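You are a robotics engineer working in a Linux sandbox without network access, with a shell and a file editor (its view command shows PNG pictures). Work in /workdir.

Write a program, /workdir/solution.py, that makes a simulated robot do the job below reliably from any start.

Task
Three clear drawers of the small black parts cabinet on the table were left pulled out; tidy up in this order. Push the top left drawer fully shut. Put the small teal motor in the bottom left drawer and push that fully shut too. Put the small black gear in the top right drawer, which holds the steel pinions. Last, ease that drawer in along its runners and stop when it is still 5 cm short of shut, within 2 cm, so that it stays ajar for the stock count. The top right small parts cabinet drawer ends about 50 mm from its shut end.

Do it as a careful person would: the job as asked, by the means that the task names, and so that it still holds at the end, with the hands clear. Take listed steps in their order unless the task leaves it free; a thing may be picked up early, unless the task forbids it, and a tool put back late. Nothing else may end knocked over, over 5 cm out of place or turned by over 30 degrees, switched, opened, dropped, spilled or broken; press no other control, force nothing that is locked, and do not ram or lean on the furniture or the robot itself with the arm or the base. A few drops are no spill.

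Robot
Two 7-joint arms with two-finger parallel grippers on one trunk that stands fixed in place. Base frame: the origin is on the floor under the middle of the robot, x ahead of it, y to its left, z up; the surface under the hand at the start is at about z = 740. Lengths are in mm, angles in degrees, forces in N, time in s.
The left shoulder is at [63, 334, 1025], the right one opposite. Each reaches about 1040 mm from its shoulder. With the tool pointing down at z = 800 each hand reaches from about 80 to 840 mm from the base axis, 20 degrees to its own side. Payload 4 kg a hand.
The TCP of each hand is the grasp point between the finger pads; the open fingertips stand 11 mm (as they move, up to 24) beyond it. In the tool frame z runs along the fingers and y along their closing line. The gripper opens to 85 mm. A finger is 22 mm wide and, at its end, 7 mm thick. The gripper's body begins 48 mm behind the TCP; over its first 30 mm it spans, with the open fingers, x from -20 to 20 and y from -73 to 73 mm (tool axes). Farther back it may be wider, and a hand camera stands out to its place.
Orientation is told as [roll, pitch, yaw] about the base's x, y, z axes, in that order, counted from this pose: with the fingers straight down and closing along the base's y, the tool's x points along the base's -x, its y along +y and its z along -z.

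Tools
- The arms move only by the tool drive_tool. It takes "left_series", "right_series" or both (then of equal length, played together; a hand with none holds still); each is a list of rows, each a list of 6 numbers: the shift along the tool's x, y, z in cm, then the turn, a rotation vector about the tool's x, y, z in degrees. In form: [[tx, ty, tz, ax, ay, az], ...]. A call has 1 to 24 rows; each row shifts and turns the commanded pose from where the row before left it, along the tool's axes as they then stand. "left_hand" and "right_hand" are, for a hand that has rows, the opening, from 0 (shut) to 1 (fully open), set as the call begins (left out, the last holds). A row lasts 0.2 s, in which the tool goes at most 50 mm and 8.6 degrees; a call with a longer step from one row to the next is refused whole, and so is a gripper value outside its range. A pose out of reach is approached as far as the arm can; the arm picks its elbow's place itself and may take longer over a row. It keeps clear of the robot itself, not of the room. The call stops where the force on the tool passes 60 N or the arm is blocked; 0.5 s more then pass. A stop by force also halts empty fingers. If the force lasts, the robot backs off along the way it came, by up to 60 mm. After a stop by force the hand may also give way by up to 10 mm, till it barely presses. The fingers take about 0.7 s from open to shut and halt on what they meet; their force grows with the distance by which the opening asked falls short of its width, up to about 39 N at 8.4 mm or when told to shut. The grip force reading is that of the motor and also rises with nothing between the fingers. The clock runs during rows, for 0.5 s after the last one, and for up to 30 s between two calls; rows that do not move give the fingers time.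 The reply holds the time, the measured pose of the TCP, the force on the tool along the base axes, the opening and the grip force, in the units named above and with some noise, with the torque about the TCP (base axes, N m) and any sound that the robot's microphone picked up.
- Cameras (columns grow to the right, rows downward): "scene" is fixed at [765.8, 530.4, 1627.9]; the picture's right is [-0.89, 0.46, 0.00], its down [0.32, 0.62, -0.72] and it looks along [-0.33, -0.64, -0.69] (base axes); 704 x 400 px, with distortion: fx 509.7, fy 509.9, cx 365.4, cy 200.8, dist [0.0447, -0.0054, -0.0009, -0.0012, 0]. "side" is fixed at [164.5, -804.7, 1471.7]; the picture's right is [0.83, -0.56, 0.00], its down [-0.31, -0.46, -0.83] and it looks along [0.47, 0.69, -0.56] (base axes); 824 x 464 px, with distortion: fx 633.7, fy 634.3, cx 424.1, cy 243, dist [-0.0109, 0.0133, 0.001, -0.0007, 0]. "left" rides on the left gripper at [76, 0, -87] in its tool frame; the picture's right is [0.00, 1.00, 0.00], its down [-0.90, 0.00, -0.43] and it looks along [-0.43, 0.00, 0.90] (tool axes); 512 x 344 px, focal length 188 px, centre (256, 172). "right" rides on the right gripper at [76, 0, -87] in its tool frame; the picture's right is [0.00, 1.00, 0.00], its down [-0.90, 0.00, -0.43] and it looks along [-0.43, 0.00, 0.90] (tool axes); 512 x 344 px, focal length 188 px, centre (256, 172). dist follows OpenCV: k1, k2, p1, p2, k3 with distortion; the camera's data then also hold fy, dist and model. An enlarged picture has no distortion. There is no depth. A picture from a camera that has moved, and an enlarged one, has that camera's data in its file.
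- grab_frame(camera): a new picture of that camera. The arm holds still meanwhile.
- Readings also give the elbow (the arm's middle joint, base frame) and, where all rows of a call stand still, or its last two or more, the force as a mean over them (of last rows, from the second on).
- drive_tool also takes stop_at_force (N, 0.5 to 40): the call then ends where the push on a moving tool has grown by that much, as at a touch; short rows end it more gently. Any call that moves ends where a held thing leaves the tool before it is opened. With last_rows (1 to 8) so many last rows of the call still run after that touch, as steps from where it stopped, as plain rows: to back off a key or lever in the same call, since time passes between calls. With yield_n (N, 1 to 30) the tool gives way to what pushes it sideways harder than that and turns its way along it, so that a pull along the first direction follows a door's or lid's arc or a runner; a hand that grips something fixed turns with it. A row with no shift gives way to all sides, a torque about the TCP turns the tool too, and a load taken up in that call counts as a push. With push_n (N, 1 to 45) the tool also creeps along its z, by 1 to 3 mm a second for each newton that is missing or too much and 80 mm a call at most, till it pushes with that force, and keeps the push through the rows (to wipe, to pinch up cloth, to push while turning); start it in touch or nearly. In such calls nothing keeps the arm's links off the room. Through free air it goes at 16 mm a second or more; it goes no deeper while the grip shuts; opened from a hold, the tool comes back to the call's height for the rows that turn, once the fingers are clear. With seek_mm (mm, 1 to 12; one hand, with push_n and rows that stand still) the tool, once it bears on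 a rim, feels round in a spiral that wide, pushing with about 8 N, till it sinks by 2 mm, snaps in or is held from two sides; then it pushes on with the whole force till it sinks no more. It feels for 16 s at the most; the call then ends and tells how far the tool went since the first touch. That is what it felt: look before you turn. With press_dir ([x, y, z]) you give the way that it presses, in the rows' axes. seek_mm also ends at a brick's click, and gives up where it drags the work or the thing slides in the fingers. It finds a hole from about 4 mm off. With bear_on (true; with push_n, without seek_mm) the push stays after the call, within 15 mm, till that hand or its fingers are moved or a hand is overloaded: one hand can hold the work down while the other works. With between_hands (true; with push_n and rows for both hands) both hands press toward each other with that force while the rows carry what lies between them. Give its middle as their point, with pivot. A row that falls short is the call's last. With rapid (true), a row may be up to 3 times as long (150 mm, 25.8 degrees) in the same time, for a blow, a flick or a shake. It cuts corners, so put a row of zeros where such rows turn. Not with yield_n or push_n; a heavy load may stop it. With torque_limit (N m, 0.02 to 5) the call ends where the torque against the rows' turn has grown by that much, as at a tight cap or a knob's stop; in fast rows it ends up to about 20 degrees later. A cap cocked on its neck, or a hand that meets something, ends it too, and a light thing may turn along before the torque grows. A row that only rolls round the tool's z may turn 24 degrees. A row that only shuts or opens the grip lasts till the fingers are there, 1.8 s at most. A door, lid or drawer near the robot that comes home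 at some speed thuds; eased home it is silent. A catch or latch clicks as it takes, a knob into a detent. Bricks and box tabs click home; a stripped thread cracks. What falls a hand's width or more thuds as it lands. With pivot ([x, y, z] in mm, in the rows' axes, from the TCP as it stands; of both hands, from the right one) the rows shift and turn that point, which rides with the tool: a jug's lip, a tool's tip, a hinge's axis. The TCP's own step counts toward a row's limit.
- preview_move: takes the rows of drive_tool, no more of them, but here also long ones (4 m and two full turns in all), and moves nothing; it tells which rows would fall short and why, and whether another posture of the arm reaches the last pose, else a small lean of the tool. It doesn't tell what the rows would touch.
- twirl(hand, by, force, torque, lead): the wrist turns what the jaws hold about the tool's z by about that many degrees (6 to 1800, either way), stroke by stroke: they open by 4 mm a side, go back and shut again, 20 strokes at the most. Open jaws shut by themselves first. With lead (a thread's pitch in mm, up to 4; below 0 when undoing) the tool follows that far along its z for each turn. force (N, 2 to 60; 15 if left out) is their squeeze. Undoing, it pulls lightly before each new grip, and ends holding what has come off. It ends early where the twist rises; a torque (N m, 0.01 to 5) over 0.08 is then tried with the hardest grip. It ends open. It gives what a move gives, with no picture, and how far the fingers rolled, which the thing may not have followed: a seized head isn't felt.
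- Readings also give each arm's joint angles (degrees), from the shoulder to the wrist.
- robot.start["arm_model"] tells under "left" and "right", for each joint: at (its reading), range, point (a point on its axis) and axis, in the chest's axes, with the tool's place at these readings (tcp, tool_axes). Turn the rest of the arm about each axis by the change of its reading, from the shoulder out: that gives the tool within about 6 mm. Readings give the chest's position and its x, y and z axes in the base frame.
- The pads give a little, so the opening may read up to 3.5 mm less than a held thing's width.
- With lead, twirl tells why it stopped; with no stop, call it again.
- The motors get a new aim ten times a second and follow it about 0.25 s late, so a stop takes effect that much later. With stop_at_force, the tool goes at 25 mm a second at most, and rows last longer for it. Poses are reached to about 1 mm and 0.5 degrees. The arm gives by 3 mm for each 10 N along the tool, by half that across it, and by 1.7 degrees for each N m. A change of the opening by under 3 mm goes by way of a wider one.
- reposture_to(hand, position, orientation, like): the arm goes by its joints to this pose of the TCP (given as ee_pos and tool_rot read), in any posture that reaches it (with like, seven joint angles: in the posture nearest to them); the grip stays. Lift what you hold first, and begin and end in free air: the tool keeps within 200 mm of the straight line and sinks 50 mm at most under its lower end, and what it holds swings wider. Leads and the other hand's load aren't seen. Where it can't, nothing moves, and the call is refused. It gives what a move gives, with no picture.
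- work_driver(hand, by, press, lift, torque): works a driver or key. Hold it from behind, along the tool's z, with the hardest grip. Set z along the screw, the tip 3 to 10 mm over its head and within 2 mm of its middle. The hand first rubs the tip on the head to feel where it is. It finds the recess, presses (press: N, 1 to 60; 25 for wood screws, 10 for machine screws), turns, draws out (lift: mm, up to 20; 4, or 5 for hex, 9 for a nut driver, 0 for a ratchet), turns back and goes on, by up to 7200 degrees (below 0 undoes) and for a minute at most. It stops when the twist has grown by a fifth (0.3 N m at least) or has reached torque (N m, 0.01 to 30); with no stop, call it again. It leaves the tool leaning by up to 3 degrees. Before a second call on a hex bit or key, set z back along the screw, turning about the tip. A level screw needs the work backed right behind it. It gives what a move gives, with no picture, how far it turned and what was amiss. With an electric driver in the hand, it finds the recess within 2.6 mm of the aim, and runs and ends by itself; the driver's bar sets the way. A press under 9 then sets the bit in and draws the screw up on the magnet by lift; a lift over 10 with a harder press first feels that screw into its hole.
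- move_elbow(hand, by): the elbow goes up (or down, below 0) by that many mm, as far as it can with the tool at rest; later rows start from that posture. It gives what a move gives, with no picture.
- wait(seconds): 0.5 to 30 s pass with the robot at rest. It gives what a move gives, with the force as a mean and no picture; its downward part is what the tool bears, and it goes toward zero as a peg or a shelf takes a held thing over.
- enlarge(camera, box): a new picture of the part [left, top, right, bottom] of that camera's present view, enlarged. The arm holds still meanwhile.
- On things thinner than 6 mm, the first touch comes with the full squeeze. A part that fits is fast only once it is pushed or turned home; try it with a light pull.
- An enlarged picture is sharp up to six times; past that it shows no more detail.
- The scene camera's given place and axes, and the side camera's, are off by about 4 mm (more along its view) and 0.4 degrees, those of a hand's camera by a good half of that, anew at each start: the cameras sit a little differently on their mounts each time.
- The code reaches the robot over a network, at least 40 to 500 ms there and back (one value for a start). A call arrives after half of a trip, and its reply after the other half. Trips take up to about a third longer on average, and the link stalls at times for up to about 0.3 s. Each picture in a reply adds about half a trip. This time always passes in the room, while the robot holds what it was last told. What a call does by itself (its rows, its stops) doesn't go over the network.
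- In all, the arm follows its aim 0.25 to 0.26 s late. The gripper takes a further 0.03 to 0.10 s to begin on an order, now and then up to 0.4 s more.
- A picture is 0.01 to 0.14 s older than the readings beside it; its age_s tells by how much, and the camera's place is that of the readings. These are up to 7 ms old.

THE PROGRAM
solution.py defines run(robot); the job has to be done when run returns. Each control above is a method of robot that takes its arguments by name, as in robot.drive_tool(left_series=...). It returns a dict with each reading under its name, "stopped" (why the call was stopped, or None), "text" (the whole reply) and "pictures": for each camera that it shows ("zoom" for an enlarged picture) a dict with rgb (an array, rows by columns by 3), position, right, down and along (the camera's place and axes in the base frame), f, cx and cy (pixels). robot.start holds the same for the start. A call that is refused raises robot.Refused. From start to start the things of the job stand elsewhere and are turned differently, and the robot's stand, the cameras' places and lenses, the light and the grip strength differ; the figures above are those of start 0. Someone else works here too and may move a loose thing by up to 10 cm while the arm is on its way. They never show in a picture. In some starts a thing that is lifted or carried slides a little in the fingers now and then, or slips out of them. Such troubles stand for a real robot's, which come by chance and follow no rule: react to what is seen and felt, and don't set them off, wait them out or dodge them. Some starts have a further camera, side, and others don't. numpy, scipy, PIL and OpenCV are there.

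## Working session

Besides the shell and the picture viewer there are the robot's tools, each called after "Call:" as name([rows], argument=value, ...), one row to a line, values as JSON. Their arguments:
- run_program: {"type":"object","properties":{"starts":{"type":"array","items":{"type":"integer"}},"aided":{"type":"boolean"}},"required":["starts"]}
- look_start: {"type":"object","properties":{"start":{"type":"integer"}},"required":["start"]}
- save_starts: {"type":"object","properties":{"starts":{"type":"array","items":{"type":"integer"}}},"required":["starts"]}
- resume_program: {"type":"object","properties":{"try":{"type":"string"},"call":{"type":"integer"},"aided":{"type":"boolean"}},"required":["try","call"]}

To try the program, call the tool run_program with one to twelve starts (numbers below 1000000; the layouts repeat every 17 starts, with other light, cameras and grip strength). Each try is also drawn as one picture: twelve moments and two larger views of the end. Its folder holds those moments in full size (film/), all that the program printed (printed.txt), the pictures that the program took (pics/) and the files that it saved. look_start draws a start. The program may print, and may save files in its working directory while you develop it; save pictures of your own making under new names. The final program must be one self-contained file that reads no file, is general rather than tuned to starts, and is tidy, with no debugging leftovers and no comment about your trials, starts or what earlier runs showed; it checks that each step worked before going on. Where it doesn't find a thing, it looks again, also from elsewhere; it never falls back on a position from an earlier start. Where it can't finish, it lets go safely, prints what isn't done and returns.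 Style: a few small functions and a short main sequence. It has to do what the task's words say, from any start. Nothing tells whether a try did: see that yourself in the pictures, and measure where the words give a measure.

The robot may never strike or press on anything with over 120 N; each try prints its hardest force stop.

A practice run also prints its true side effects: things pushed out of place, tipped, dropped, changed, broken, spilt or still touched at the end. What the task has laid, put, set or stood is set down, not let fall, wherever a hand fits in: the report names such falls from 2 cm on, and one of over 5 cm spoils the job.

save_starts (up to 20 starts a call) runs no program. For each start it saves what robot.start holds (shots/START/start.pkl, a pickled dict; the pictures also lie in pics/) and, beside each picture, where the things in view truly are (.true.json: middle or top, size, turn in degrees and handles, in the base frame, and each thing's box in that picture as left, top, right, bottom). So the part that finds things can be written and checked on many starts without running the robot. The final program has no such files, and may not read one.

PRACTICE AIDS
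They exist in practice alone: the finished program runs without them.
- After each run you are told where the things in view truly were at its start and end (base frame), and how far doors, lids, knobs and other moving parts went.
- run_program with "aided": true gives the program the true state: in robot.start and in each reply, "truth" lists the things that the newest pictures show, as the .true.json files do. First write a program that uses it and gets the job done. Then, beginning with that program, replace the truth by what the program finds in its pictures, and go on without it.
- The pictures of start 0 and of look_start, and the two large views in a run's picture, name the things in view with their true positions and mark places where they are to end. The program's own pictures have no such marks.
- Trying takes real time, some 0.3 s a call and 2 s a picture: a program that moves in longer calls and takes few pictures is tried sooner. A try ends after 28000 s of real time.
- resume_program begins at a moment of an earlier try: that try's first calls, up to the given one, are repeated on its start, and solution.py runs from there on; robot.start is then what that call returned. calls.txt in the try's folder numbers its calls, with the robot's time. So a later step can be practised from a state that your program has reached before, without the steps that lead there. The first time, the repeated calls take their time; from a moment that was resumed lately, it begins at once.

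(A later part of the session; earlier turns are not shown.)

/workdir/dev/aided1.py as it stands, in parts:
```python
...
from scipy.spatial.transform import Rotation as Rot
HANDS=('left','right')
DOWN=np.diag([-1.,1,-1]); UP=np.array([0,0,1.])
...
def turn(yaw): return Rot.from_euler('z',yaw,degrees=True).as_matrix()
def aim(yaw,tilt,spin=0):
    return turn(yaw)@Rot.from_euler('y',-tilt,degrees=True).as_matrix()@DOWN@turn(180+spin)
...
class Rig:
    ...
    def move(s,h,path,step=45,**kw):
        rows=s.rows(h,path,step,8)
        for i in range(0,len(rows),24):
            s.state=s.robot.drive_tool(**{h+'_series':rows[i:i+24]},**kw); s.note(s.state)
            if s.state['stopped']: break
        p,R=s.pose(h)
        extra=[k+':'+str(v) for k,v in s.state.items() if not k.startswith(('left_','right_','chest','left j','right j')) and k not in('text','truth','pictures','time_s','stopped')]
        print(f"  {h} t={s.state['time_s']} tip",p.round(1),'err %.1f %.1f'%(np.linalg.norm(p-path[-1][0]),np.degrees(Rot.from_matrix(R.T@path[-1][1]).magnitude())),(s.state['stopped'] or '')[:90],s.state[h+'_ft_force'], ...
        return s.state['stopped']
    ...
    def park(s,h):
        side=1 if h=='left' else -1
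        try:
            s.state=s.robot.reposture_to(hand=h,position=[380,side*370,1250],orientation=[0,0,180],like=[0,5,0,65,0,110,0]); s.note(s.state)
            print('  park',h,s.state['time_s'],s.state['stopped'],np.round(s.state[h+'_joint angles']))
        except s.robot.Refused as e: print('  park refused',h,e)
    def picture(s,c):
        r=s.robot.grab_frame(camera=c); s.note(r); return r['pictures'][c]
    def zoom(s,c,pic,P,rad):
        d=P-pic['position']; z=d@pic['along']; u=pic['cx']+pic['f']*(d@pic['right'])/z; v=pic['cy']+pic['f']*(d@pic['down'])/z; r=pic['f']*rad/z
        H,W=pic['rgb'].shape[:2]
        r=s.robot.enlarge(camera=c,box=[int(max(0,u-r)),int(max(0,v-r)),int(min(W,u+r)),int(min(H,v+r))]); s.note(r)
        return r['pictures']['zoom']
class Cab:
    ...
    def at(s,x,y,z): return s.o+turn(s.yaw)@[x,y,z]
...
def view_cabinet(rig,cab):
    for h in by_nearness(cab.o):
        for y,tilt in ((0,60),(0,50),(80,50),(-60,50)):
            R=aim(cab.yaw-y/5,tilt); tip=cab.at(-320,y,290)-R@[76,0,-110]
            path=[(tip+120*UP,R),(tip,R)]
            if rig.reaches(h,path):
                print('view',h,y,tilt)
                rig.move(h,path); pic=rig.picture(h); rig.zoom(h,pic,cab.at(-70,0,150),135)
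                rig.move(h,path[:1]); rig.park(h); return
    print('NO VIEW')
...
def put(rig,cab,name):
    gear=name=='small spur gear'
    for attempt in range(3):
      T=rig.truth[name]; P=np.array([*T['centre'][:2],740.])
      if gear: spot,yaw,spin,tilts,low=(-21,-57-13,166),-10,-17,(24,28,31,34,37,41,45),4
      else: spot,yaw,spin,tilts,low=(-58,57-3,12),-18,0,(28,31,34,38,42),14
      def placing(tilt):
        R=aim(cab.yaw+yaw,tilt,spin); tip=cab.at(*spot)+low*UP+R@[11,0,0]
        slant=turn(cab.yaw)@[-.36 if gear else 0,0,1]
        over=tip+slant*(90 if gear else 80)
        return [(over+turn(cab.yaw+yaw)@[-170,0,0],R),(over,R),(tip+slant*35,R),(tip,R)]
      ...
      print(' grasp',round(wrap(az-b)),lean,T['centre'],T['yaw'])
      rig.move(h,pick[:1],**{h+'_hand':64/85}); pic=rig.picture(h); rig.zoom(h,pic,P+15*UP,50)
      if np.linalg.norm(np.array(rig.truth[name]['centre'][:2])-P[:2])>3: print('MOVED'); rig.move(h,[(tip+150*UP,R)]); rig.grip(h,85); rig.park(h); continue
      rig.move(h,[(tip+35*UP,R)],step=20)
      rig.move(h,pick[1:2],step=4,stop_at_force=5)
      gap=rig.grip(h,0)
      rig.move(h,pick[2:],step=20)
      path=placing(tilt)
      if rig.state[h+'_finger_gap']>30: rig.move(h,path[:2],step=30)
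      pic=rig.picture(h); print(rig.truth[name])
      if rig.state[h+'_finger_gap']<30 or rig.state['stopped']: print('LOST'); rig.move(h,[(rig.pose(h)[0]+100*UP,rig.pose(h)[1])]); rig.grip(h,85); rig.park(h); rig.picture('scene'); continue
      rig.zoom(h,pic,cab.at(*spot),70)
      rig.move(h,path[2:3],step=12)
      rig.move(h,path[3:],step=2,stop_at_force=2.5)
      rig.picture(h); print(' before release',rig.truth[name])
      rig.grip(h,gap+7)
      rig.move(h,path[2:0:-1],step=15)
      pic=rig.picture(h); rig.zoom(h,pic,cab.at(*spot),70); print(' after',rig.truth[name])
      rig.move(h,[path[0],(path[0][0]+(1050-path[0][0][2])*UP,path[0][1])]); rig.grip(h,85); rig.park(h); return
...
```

View /workdir/v/a.jpg

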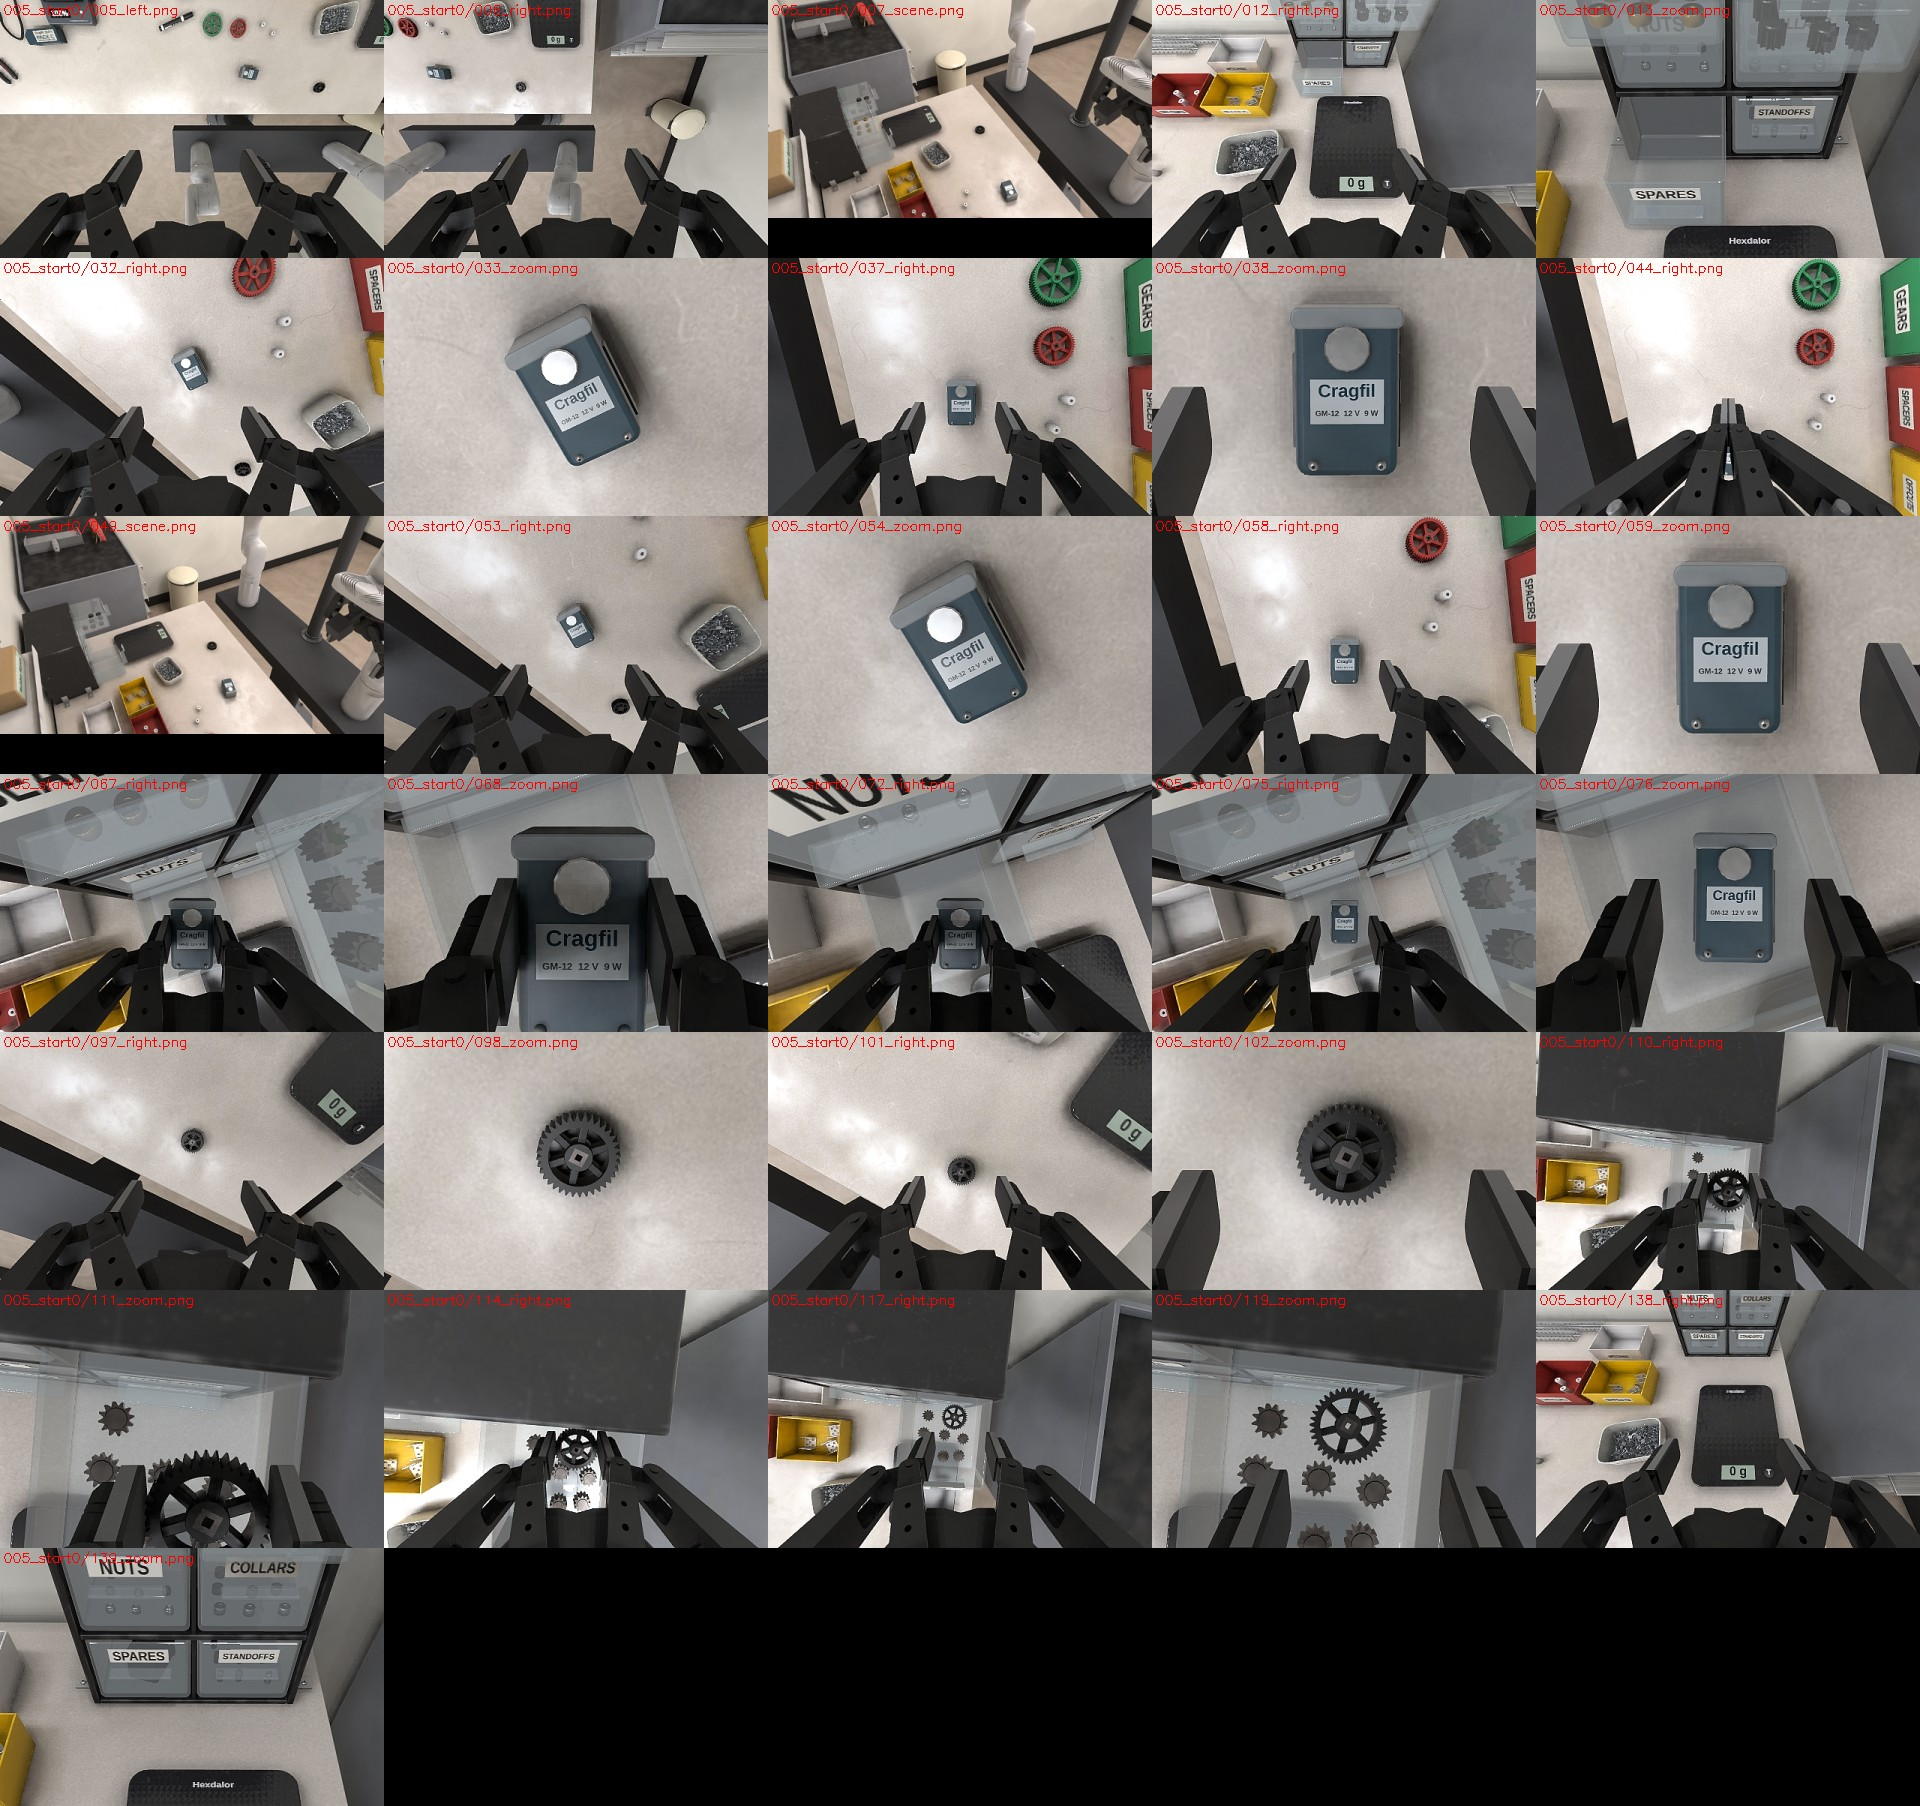

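```bash
cd /workdir; python3 - <<'E'
s=open('dev/aided1.py').read()
s=s.replace("HANDS=('left'","""_log=open('log.txt','w')
def print(*a): _log.write(' '.join(map(str,a))+'\\n'); _log.flush()
HANDS=('left'""",1)
s=s.replace("""        for y,tilt in ((0,60),(0,50),(80,50),(-60,50)):
            R=aim(cab.yaw-y/5,tilt); tip=cab.at(-320,y,290)-R@[76,0,-110]""","""        for y,tilt in ((-1,35),(1,35)) if h=='left' else ((1,35),(-1,35)):
            R=aim(cab.yaw+14*y,tilt,-90*y); tip=cab.at(-310,0,330)-R@[76,0,-110]""")
s=s.replace("rig.zoom(h,pic,cab.at(-70,0,150),135)","rig.zoom(h,pic,cab.at(-70,0,150),125)")
s=s.replace("300-z","390-z").replace("(1050-","(1130-")
s=s.replace("""        extra=[k+':'+str(v) for k,v in s.state.items() if not k.startswith(('left_','right_','chest','left j','right j')) and k not in('text','truth','pictures','time_s','stopped')]""","""        extra=[k+':'+str(v) for k,v in s.state.items() if not k.startswith(('left_','right_','chest','left j','right j','stopped')) and k not in('text','truth','pictures','time_s','stopped')]""")
s=s.replace("(s.state['stopped'] or '')[:90]","(s.state['stopped'] or '').replace('the force on the tool changed by as much as was asked; the commanded pose now lies on the row\\'s line, as far along as the tool got','touch')")
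s=s.replace("""      if rig.state[h+'_finger_gap']>30: rig.move(h,path[:2],step=30)
""","""      if rig.state[h+'_finger_gap']>30 and not rig.state['stopped']:
        if gear and not rig.move(h,[path[0],(path[1][0]+turn(cab.yaw)@[-70,0,0],path[1][1])],step=30):
            pic=rig.picture(h); rig.zoom(h,pic,cab.at(-45,-57,170),65); rig.move(h,path[1:2],step=30)
        elif not gear: rig.move(h,path[:2],step=30)
""")
s=s.replace("rig.park(h); rig.picture('scene'); continue","rig.park(h); rig.picture('scene'); rig.picture(h); continue")
s=s.replace("for attempt in range(3)","for attempt in range(4)")
open('dev/aided1.py','w').write(s)
E
cp dev/aided1.py solution.py
```

```text
(no output)
```

Call:
run_program(starts=[1,5,8,9,11,12], aided=true)

```text
start 1: the program ran to its end; ended at 174 s after 99 calls; force stops 0; side effects: none; picture: runs/006_start1/film.png
truly, at the start (base frame, mm): top left small parts cabinet drawer middle [920.0, -23.0, 925.0], slid to 80.0 (shut 0.0, open 117.0); spare motor middle [460.0, 239.0, 756.0], turned 89.0 degrees; bottom left small parts cabinet drawer inside top [891.0, -23.0, 752.0], turned -90.0 degrees; bottom left small parts cabinet drawer middle [890.0, -23.0, 770.0], slid to 110.0 (shut 0.0, open 117.0); small spur gear middle [578.0, 51.0, 746.0], turned -109.0 degrees; top right small parts cabinet drawer inside top [891.0, -137.0, 906.0], turned -90.0 degrees; top right small parts cabinet drawer middle [890.0, -137.0, 925.0], slid to 110.0 (shut 0.0, open 117.0)
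truly, at the end (base frame, mm): top left small parts cabinet drawer middle [1000.0, -23.0, 925.0], slid to -0.0 (shut 0.0, open 117.0); spare motor middle [985.0, -27.0, 768.0], turned 70.0 degrees; bottom left small parts cabinet drawer middle [1000.0, -23.0, 770.0], slid to -0.0 (shut 0.0, open 117.0); small spur gear middle [966.0, -149.0, 913.0], turned -143.0 degrees; top right small parts cabinet drawer inside top [952.0, -137.0, 906.0], turned -90.0 degrees; top right small parts cabinet drawer middle [951.0, -137.0, 925.0], slid to 49.1 (shut 0.0, open 117.0)
truly, parts that move: top left small parts cabinet drawer slides from 0 (shut) to 117 (open) mm: 80 at the start, -0 to 80 on the way, -0 at the end; bottom left small parts cabinet drawer slides from 0 (shut) to 117 (open) mm: 110 at the start, -0 to 110 on the way, -0 at the end; top right small parts cabinet drawer slides from 0 (shut) to 117 (open) mm: 110 at the start, 49.1 to 111.4 on the way, 49.1 at the end; middle left small parts cabinet drawer slides from 0 (shut) to 117 (open) mm: 0 at the start, 0 to 0 on the way, 0 at the end; parts scale tare button slides from 0 (shut) to 2 (open) mm: -0 at the start, -0 to -0 on the way, -0 at the end

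start 5: the program ran to its end; ended at 263 s after 137 calls; force stops 0; side effects: none; picture: runs/006_start5/film.png
truly, at the start (base frame, mm): top left small parts cabinet drawer middle [820.0, 177.0, 925.0], slid to 80.0 (shut 0.0, open 117.0); spare motor middle [364.0, 512.0, 756.0], turned 53.0 degrees; bottom left small parts cabinet drawer inside top [792.0, 177.0, 752.0], turned -90.0 degrees; bottom left small parts cabinet drawer middle [790.0, 177.0, 770.0], slid to 110.0 (shut 0.0, open 117.0); small spur gear middle [353.0, 213.0, 746.0], turned -42.0 degrees; top right small parts cabinet drawer inside top [792.0, 63.0, 906.0], turned -90.0 degrees; top right small parts cabinet drawer middle [790.0, 63.0, 925.0], slid to 110.0 (shut 0.0, open 117.0); parts scale tare button middle [524.0, 45.0, 759.0], slid to -0.0 (shut 0.0, open 2.0)
truly, at the end (base frame, mm): top left small parts cabinet drawer middle [900.0, 177.0, 925.0], slid to -0.0 (shut 0.0, open 117.0); spare motor middle [885.0, 173.0, 768.0], turned 72.0 degrees; bottom left small parts cabinet drawer inside top [902.0, 177.0, 752.0], turned -90.0 degrees; bottom left small parts cabinet drawer middle [900.0, 177.0, 770.0], slid to -0.0 (shut 0.0, open 117.0); small spur gear middle [862.0, 50.0, 918.0], turned -18.0 degrees; top right small parts cabinet drawer inside top [852.0, 63.0, 906.0], turned -90.0 degrees; top right small parts cabinet drawer middle [851.0, 63.0, 925.0], slid to 49.4 (shut 0.0, open 117.0); hand brush middle [610.0, -450.0, 999.0], turned -90.0 degrees
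truly, parts that move: top left small parts cabinet drawer slides from 0 (shut) to 117 (open) mm: 80 at the start, -0 to 80 on the way, -0 at the end; bottom left small parts cabinet drawer slides from 0 (shut) to 117 (open) mm: 110 at the start, -0 to 110 on the way, -0 at the end; top right small parts cabinet drawer slides from 0 (shut) to 117 (open) mm: 110 at the start, 49.4 to 110 on the way, 49.4 at the end; parts scale tare button slides from 0 (shut) to 2 (open) mm: -0 at the start, -0 to -0 on the way, -0 at the end; middle left small parts cabinet drawer slides from 0 (shut) to 117 (open) mm: 0 at the start, 0 to 0 on the way, 0 at the end; middle right small parts cabinet drawer slides from 0 (shut) to 117 (open) mm: 0 at the start, 0 to 0 on the way, 0 at the end; bottom right small parts cabinet drawer slides from 0 (shut) to 117 (open) mm: 0 at the start, 0 to 0 on the way, 0 at the end

start 8: the program ran to its end; ended at 218 s after 139 calls; force stops 0; side effects: none; picture: runs/006_start8/film.png
truly, at the start (base frame, mm): top left small parts cabinet drawer middle [776.0, -454.0, 925.0], slid to 80.0 (shut 0.0, open 117.0); spare motor middle [476.0, -2.0, 756.0], turned -174.0 degrees; bottom left small parts cabinet drawer inside top [756.0, -434.0, 752.0], turned -135.0 degrees; bottom left small parts cabinet drawer middle [754.0, -433.0, 770.0], slid to 110.0 (shut 0.0, open 117.0); small spur gear middle [577.0, -106.0, 746.0], turned -177.0 degrees; top right small parts cabinet drawer inside top [675.0, -515.0, 906.0], turned -135.0 degrees; top right small parts cabinet drawer middle [674.0, -514.0, 925.0], slid to 110.0 (shut 0.0, open 117.0)
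truly, at the end (base frame, mm): top left small parts cabinet drawer middle [832.0, -511.0, 925.0], slid to -0.0 (shut 0.0, open 117.0); spare motor middle [817.0, -503.0, 768.0], turned 27.0 degrees; bottom left small parts cabinet drawer inside top [833.0, -512.0, 752.0], turned -135.0 degrees; bottom left small parts cabinet drawer middle [832.0, -511.0, 770.0], slid to -0.0 (shut 0.0, open 117.0); small spur gear middle [715.0, -575.0, 913.0], turned 116.0 degrees; top right small parts cabinet drawer inside top [717.0, -557.0, 906.0], turned -135.0 degrees; top right small parts cabinet drawer middle [716.0, -556.0, 925.0], slid to 51.0 (shut 0.0, open 117.0)
truly, parts that move: top left small parts cabinet drawer slides from 0 (shut) to 117 (open) mm: 80 at the start, -0 to 80 on the way, -0 at the end; bottom left small parts cabinet drawer slides from 0 (shut) to 117 (open) mm: 110 at the start, -0 to 110 on the way, -0 at the end; top right small parts cabinet drawer slides from 0 (shut) to 117 (open) mm: 110 at the start, 51 to 110 on the way, 51 at the end; parts scale tare button slides from 0 (shut) to 2 (open) mm: -0 at the start, -0 to -0 on the way, -0 at the end; middle left small parts cabinet drawer slides from 0 (shut) to 117 (open) mm: 0 at the start, 0 to 0 on the way, 0 at the end; middle right small parts cabinet drawer slides from 0 (shut) to 117 (open) mm: 0 at the start, 0 to 0 on the way, 0 at the end

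start 9: the program ran to its end; ended at 179 s after 99 calls; force stops 0; side effects: none; picture: runs/006_start9/film.png
truly, at the start (base frame, mm): top left small parts cabinet drawer middle [920.0, -423.0, 925.0], slid to 80.0 (shut 0.0, open 117.0); spare motor middle [504.0, -241.0, 756.0], turned -74.0 degrees; bottom left small parts cabinet drawer inside top [891.0, -423.0, 752.0], turned -90.0 degrees; bottom left small parts cabinet drawer middle [890.0, -423.0, 770.0], slid to 110.0 (shut 0.0, open 117.0); small spur gear middle [448.0, -361.0, 746.0], turned -68.0 degrees; top right small parts cabinet drawer inside top [891.0, -537.0, 906.0], turned -90.0 degrees; top right small parts cabinet drawer middle [890.0, -537.0, 925.0], slid to 110.0 (shut 0.0, open 117.0)
truly, at the end (base frame, mm): top left small parts cabinet drawer middle [1000.0, -423.0, 925.0], slid to -0.0 (shut 0.0, open 117.0); spare motor middle [985.0, -428.0, 768.0], turned -110.0 degrees; bottom left small parts cabinet drawer inside top [1001.0, -423.0, 752.0], turned -90.0 degrees; bottom left small parts cabinet drawer middle [1000.0, -423.0, 770.0], slid to -0.0 (shut 0.0, open 117.0); small spur gear middle [967.0, -549.0, 913.0], turned -59.0 degrees; top right small parts cabinet drawer inside top [952.0, -537.0, 906.0], turned -90.0 degrees; top right small parts cabinet drawer middle [950.0, -537.0, 925.0], slid to 49.6 (shut 0.0, open 117.0)
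truly, parts that move: top left small parts cabinet drawer slides from 0 (shut) to 117 (open) mm: 80 at the start, -0 to 80 on the way, -0 at the end; bottom left small parts cabinet drawer slides from 0 (shut) to 117 (open) mm: 110 at the start, -0 to 110 on the way, -0 at the end; top right small parts cabinet drawer slides from 0 (shut) to 117 (open) mm: 110 at the start, 49.6 to 112.1 on the way, 49.6 at the end; parts scale tare button slides from 0 (shut) to 2 (open) mm: -0 at the start, -0 to -0 on the way, -0 at the end; middle left small parts cabinet drawer slides from 0 (shut) to 117 (open) mm: 0 at the start, 0 to 0 on the way, 0 at the end; middle right small parts cabinet drawer slides from 0 (shut) to 117 (open) mm: 0 at the start, 0 to 0 on the way, 0 at the end

start 11: the program ran to its end; ended at 170 s after 99 calls; force stops 0; side effects: none; picture: runs/006_start11/film.png
truly, at the start (base frame, mm): top left small parts cabinet drawer middle [770.0, 27.0, 925.0], slid to 80.0 (shut 0.0, open 117.0); spare motor middle [429.0, 281.0, 756.0], turned 62.0 degrees; bottom left small parts cabinet drawer inside top [742.0, 27.0, 752.0], turned -90.0 degrees; bottom left small parts cabinet drawer middle [740.0, 27.0, 770.0], slid to 110.0 (shut 0.0, open 117.0); small spur gear middle [352.0, 48.0, 746.0], turned 161.0 degrees; top right small parts cabinet drawer inside top [741.0, -87.0, 906.0], turned -90.0 degrees; top right small parts cabinet drawer middle [740.0, -87.0, 925.0], slid to 110.0 (shut 0.0, open 117.0); parts scale tare button middle [474.0, -105.0, 759.0], slid to -0.0 (shut 0.0, open 2.0); pinion gear middle [693.0, -88.0, 912.0], turned -9.0 degrees; pinion gear middle [698.0, -57.0, 912.0], turned 115.0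 degrees
truly, at the end (base frame, mm): top left small parts cabinet drawer middle [850.0, 27.0, 925.0], slid to -0.0 (shut 0.0, open 117.0); spare motor middle [835.0, 21.0, 768.0], turned 69.0 degrees; bottom left small parts cabinet drawer inside top [852.0, 27.0, 752.0], turned -90.0 degrees; bottom left small parts cabinet drawer middle [850.0, 27.0, 770.0], slid to -0.0 (shut 0.0, open 117.0); small spur gear middle [816.0, -101.0, 913.0], turned 109.0 degrees; top right small parts cabinet drawer inside top [802.0, -87.0, 906.0], turned -90.0 degrees; top right small parts cabinet drawer middle [801.0, -87.0, 925.0], slid to 49.3 (shut 0.0, open 117.0); hand brush middle [560.0, -600.0, 999.0], turned -90.0 degrees
truly, parts that move: top left small parts cabinet drawer slides from 0 (shut) to 117 (open) mm: 80 at the start, -0 to 80 on the way, -0 at the end; bottom left small parts cabinet drawer slides from 0 (shut) to 117 (open) mm: 110 at the start, -0 to 110.6 on the way, -0 at the end; top right small parts cabinet drawer slides from 0 (shut) to 117 (open) mm: 110 at the start, 49.3 to 110.2 on the way, 49.3 at the end; parts scale tare button slides from 0 (shut) to 2 (open) mm: -0 at the start, -0 to -0 on the way, -0 at the end; middle right small parts cabinet drawer slides from 0 (shut) to 117 (open) mm: 0 at the start, 0 to 0 on the way, 0 at the end; middle left small parts cabinet drawer slides from 0 (shut) to 117 (open) mm: 0 at the start, 0 to 0 on the way, 0 at the end

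start 12: the program ran to its end; ended at 202 s after 99 calls; force stops 0; side effects: none; picture: runs/006_start12/film.png
truly, at the start (base frame, mm): top left small parts cabinet drawer middle [920.0, 77.0, 925.0], slid to 80.0 (shut 0.0, open 117.0); spare motor middle [455.0, 145.0, 756.0], turned -154.0 degrees; bottom left small parts cabinet drawer inside top [892.0, 77.0, 752.0], turned -90.0 degrees; bottom left small parts cabinet drawer middle [890.0, 77.0, 770.0], slid to 110.0 (shut 0.0, open 117.0); small spur gear middle [557.0, 259.0, 746.0], turned 88.0 degrees; top right small parts cabinet drawer inside top [891.0, -37.0, 906.0], turned -90.0 degrees; top right small parts cabinet drawer middle [890.0, -37.0, 925.0], slid to 110.0 (shut 0.0, open 117.0)
truly, at the end (base frame, mm): top left small parts cabinet drawer middle [1000.0, 77.0, 925.0], slid to -0.0 (shut 0.0, open 117.0); spare motor middle [984.0, 74.0, 768.0], turned -108.0 degrees; bottom left small parts cabinet drawer inside top [1002.0, 77.0, 752.0], turned -90.0 degrees; bottom left small parts cabinet drawer middle [1000.0, 77.0, 770.0], slid to -0.0 (shut 0.0, open 117.0); small spur gear middle [964.0, -53.0, 913.0], turned 106.0 degrees; top right small parts cabinet drawer inside top [953.0, -37.0, 906.0], turned -90.0 degrees; top right small parts cabinet drawer middle [951.0, -37.0, 925.0], slid to 49.0 (shut 0.0, open 117.0)
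truly, parts that move: top left small parts cabinet drawer slides from 0 (shut) to 117 (open) mm: 80 at the start, -0 to 80 on the way, -0 at the end; bottom left small parts cabinet drawer slides from 0 (shut) to 117 (open) mm: 110 at the start, -0 to 110 on the way, -0 at the end; top right small parts cabinet drawer slides from 0 (shut) to 117 (open) mm: 110 at the start, 49 to 112.5 on the way, 49 at the end; parts scale tare button slides from 0 (shut) to 2 (open) mm: -0 at the start, -0 to -0 on the way, -0 at the end; middle left small parts cabinet drawer slides from 0 (shut) to 117 (open) mm: 0 at the start, 0 to 0 on the way, 0 at the end; middle right small parts cabinet drawer slides from 0 (shut) to 117 (open) mm: 0 at the start, 0 to 0 on the way, 0 at the end; bottom right small parts cabinet drawer slides from 0 (shut) to 117 (open) mm: 0 at the start, 0 to 0 on the way, 0 at the end; light switch rocker turns from -7 (shut) to 7 (open) degrees: 7 at the start, 7 to 7 on the way, 7 at the end
```

```bash
cd /workdir; ls; ls runs dev; cat dev/aided1.py
```

```text
dev
geo.py
lib0.py
mont.py
opt.py
opt2.py
opt3.py
pics
runs
shots
solution.py
start0
summ.py
t1.py
t2.py
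t3.py
tile.py
v
dev:
aided1.py

runs:
002_start0
003_start0
004_start0
005_start0
006_start1
006_start11
006_start12
006_start5
006_start8
006_start9
import numpy as np, cv2
from scipy.spatial.transform import Rotation as Rot
_log=open('log.txt','w')
def print(*a): _log.write(' '.join(map(str,a))+'\n'); _log.flush()
HANDS=('left','right')
DOWN=np.diag([-1.,1,-1]); UP=np.array([0,0,1.])
TIP=23.
SHOULDER={'left':np.array([63,334,1025.]),'right':np.array([63,-334,1025.])}
def turn(yaw): return Rot.from_euler('z',yaw,degrees=True).as_matrix()
def aim(yaw,tilt,spin=0):
    return turn(yaw)@Rot.from_euler('y',-tilt,degrees=True).as_matrix()@DOWN@turn(180+spin)
def bearing(hand,p):
    d=p-SHOULDER[hand]; return np.degrees(np.arctan2(d[1],d[0]))
def wrap(a): return (a+180)%360-180
class Rig:
    def __init__(s,robot): s.robot=robot; s.state=robot.start; s.truth={}; s.note(robot.start)
    def note(s,r):
        for t in r.get('truth',[]): s.truth[t['name']]=t
    def pose(s,h):
        R=Rot.from_euler('xyz',s.state[h+'_tool_rot'],degrees=True).as_matrix()@DOWN
        return np.array(s.state[h+'_ee_pos'])+TIP*R[:,2],R
    def rows(s,h,path,step,twist):
        p0,R0=s.pose(h); p0=p0-TIP*R0[:,2]; rows=[]
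        for tip,R in path:
            p=tip-TIP*R[:,2]; rv=Rot.from_matrix(R0.T@R).as_rotvec(degrees=True)
            n=max(1,int(np.ceil(max(np.linalg.norm(p-p0)/step,np.linalg.norm(rv)/twist))))
            for i in range(n):
                Q=R0@Rot.from_rotvec(rv*i/n,degrees=True).as_matrix()
                rows.append([*(Q.T@(p-p0)/n/10).tolist(),*(rv/n).tolist()])
            p0,R0=p,R
        return rows
    def reaches(s,h,path):
        if any(np.linalg.norm(p-332.5*R[:,2]-SHOULDER[h])>729 for p,R in path): return False
        r=s.robot.preview_move(**{h+'_series':s.rows(h,path,1000,360)})
        ok='every row is in reach' in r['text']
        if not ok: print('   preview',r['text'])
        return ok
    def move(s,h,path,step=45,**kw):
        rows=s.rows(h,path,step,8)
        for i in range(0,len(rows),24):
            s.state=s.robot.drive_tool(**{h+'_series':rows[i:i+24]},**kw); s.note(s.state)
            if s.state['stopped']: break
        p,R=s.pose(h)
        extra=[k+':'+str(v) for k,v in s.state.items() if not k.startswith(('left_','right_','chest','left j','right j','stopped')) and k not in('text','truth','pictures','time_s','stopped')]
        print(f"  {h} t={s.state['time_s']} tip",p.round(1),'err %.1f %.1f'%(np.linalg.norm(p-path[-1][0]),np.degrees(Rot.from_matrix(R.T@path[-1][1]).magnitude())),(s.state['stopped'] or '').replace('the force on the tool changed by as much as was asked; the commanded pose now lies on the row\'s line, as far along as the tool got','touch'),s.state[h+'_ft_force'],s.state[h+'_finger_gap'],np.round(s.state[h+'_joint angles']).astype(int),'elbow z',s.state[h+'_elbow'][2],extra or '')
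        return s.state['stopped']
    def grip(s,h,gap):
        s.state=s.robot.drive_tool(**{h+'_series':[[0]*6],h+'_hand':gap/85}); s.note(s.state)
        print('  grip',gap,s.state[h+'_finger_gap'],s.state[h+'_gripper_force'])
        return s.state[h+'_finger_gap']
    def park(s,h):
        side=1 if h=='left' else -1
        try:
            s.state=s.robot.reposture_to(hand=h,position=[380,side*370,1250],orientation=[0,0,180],like=[0,5,0,65,0,110,0]); s.note(s.state)
            print('  park',h,s.state['time_s'],s.state['stopped'],np.round(s.state[h+'_joint angles']))
        except s.robot.Refused as e: print('  park refused',h,e)
    def picture(s,c):
        r=s.robot.grab_frame(camera=c); s.note(r); return r['pictures'][c]
    def zoom(s,c,pic,P,rad):
        d=P-pic['position']; z=d@pic['along']; u=pic['cx']+pic['f']*(d@pic['right'])/z; v=pic['cy']+pic['f']*(d@pic['down'])/z; r=pic['f']*rad/z
        H,W=pic['rgb'].shape[:2]
        r=s.robot.enlarge(camera=c,box=[int(max(0,u-r)),int(max(0,v-r)),int(min(W,u+r)),int(min(H,v+r))]); s.note(r)
        return r['pictures']['zoom']
class Cab:
    def __init__(s,o,yaw): s.o=o; s.yaw=yaw
    def at(s,x,y,z): return s.o+turn(s.yaw)@[x,y,z]
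DRAWERS={'top left':(57,166),'bottom left':(57,12),'top right':(-57,166)}
def by_nearness(p): return sorted(HANDS,key=lambda h:np.linalg.norm(p-SHOULDER[h]))
def opening(rig,d): return rig.truth[d+' small parts cabinet drawer']['now']
def view_cabinet(rig,cab):
    for h in by_nearness(cab.o):
        for y,tilt in ((-1,35),(1,35)) if h=='left' else ((1,35),(-1,35)):
            R=aim(cab.yaw+14*y,tilt,-90*y); tip=cab.at(-310,0,330)-R@[76,0,-110]
            path=[(tip+120*UP,R),(tip,R)]
            if rig.reaches(h,path):
                print('view',h,y,tilt)
                rig.move(h,path); pic=rig.picture(h); rig.zoom(h,pic,cab.at(-70,0,150),125)
                rig.move(h,path[:1]); rig.park(h); return
    print('NO VIEW')
def push(rig,cab,d,goal):
    y,z=DRAWERS[d]; y+=12*np.sign(y)*(d=='top left'); z+=34.5; now=opening(rig,d)
    for h in by_nearness(cab.at(0,y,z)):
        for tilt,yaw in ((55,0),(50,0),(62,0),(55,-20),(55,20)):
            R=aim(cab.yaw+yaw,tilt); at=lambda o,dz=0:(cab.at(-17-o,y,z+dz),R)
            if rig.reaches(h,[at(190,390-z),at(now+30,60),at(now+20),at(goal-5)]): break
        else: continue
        print('push',d,h,tilt,yaw)
        rig.grip(h,0)
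        rig.move(h,[at(190,390-z),at(now+30,60),at(now+15)])
        if not rig.move(h,[at(goal+10)],step=5,stop_at_force=6):
            rig.move(h,[at(goal if goal else -6)],step=1.5,stop_at_force=6)
        rig.move(h,[at(goal+25)],step=15)
        rig.move(h,[at(goal+60,30),at(190,390-z)])
        rig.grip(h,85); rig.park(h); return
    print('NO PUSH')
def put(rig,cab,name):
    gear=name=='small spur gear'
    for attempt in range(4):
      T=rig.truth[name]; P=np.array([*T['centre'][:2],740.])
      if gear: spot,yaw,spin,tilts,low=(-21,-57-13,166),-10,-17,(24,28,31,34,37,41,45),4
      else: spot,yaw,spin,tilts,low=(-58,57-3,12),-18,0,(28,31,34,38,42),14
      def placing(tilt):
        R=aim(cab.yaw+yaw,tilt,spin); tip=cab.at(*spot)+low*UP+R@[11,0,0]
        slant=turn(cab.yaw)@[-.36 if gear else 0,0,1]
        over=tip+slant*(90 if gear else 80)
        return [(over+turn(cab.yaw+yaw)@[-170,0,0],R),(over,R),(tip+slant*35,R),(tip,R)]
      opts=[(t,h) for t in tilts for h in by_nearness(P)]
      found=next(((t,h) for t,h in opts if rig.reaches(h,placing(t))),None)
      if not found: print('NO PLACE'); return
      tilt,h=found; print('put',name,h,tilt)
      for lt in (0,25,40):
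        R=aim(bearing(h,P),lt); path=[(P+130*UP,R)]
        if rig.reaches(h,path): break
      rig.move(h,path); pic=rig.picture(h); T=rig.truth[name]; P=np.array([*T['centre'][:2],740.]); rig.zoom(h,pic,P+15*UP,60)
      b=bearing(h,P)
      yaws=[b+a for a in (0,30,-30,60,-60,90,-90)] if gear else sorted((T['yaw']+90,T['yaw']-90),key=lambda a:abs(wrap(a-b)))
      for lean,az in ((l,a) for l in (tilt-8,tilt-16,5) for a in yaws):
        R=aim(az,lean); tip=P+low*UP+R@[11,0,0]-turn(az)@[2,0,0]
        pick=[(tip+70*UP,R),(tip,R),(tip+80*UP,R)]
        if rig.reaches(h,pick+placing(tilt)): break
      else: print('NO GRASP'); return
      print(' grasp',round(wrap(az-b)),lean,T['centre'],T['yaw'])
      rig.move(h,pick[:1],**{h+'_hand':64/85}); pic=rig.picture(h); rig.zoom(h,pic,P+15*UP,50)
      if np.linalg.norm(np.array(rig.truth[name]['centre'][:2])-P[:2])>3: print('MOVED'); rig.move(h,[(tip+150*UP,R)]); rig.grip(h,85); rig.park(h); continue
      rig.move(h,[(tip+35*UP,R)],step=20)
      rig.move(h,pick[1:2],step=4,stop_at_force=5)
      gap=rig.grip(h,0)
      rig.move(h,pick[2:],step=20)
      path=placing(tilt)
      if rig.state[h+'_finger_gap']>30 and not rig.state['stopped']:
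        if gear and not rig.move(h,[path[0],(path[1][0]+turn(cab.yaw)@[-70,0,0],path[1][1])],step=30):
            pic=rig.picture(h); rig.zoom(h,pic,cab.at(-45,-57,170),65); rig.move(h,path[1:2],step=30)
        elif not gear: rig.move(h,path[:2],step=30)
      pic=rig.picture(h); print(rig.truth[name])
      if rig.state[h+'_finger_gap']<30 or rig.state['stopped']: print('LOST'); rig.move(h,[(rig.pose(h)[0]+100*UP,rig.pose(h)[1])]); rig.grip(h,85); rig.park(h); rig.picture('scene'); rig.picture(h); continue
      rig.zoom(h,pic,cab.at(*spot),70)
      rig.move(h,path[2:3],step=12)
      rig.move(h,path[3:],step=2,stop_at_force=2.5)
      rig.picture(h); print(' before release',rig.truth[name])
      rig.grip(h,gap+7)
      rig.move(h,path[2:0:-1],step=15)
      pic=rig.picture(h); rig.zoom(h,pic,cab.at(*spot),70); print(' after',rig.truth[name])
      rig.move(h,[path[0],(path[0][0]+(1130-path[0][0][2])*UP,path[0][1])]); rig.grip(h,85); rig.park(h); return
def run(robot):
    rig=Rig(robot)
    t=rig.truth['bottom left small parts cabinet drawer']; yaw=np.degrees(np.arctan2(-t['axis'][1],-t['axis'][0]))
    cab=Cab(np.array([*t['centre'][:2],740.])+turn(yaw)@[t['now']-70,-57,0],yaw); print('cab',cab.o,yaw)
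    for h in HANDS: rig.park(h)
    for c in HANDS+('scene',): rig.picture(c)
    view_cabinet(rig,cab)
    push(rig,cab,'top left',0)
    put(rig,cab,'spare motor')
    push(rig,cab,'bottom left',0)
    put(rig,cab,'small spur gear')
    push(rig,cab,'top right',50)
    view_cabinet(rig,cab)
```

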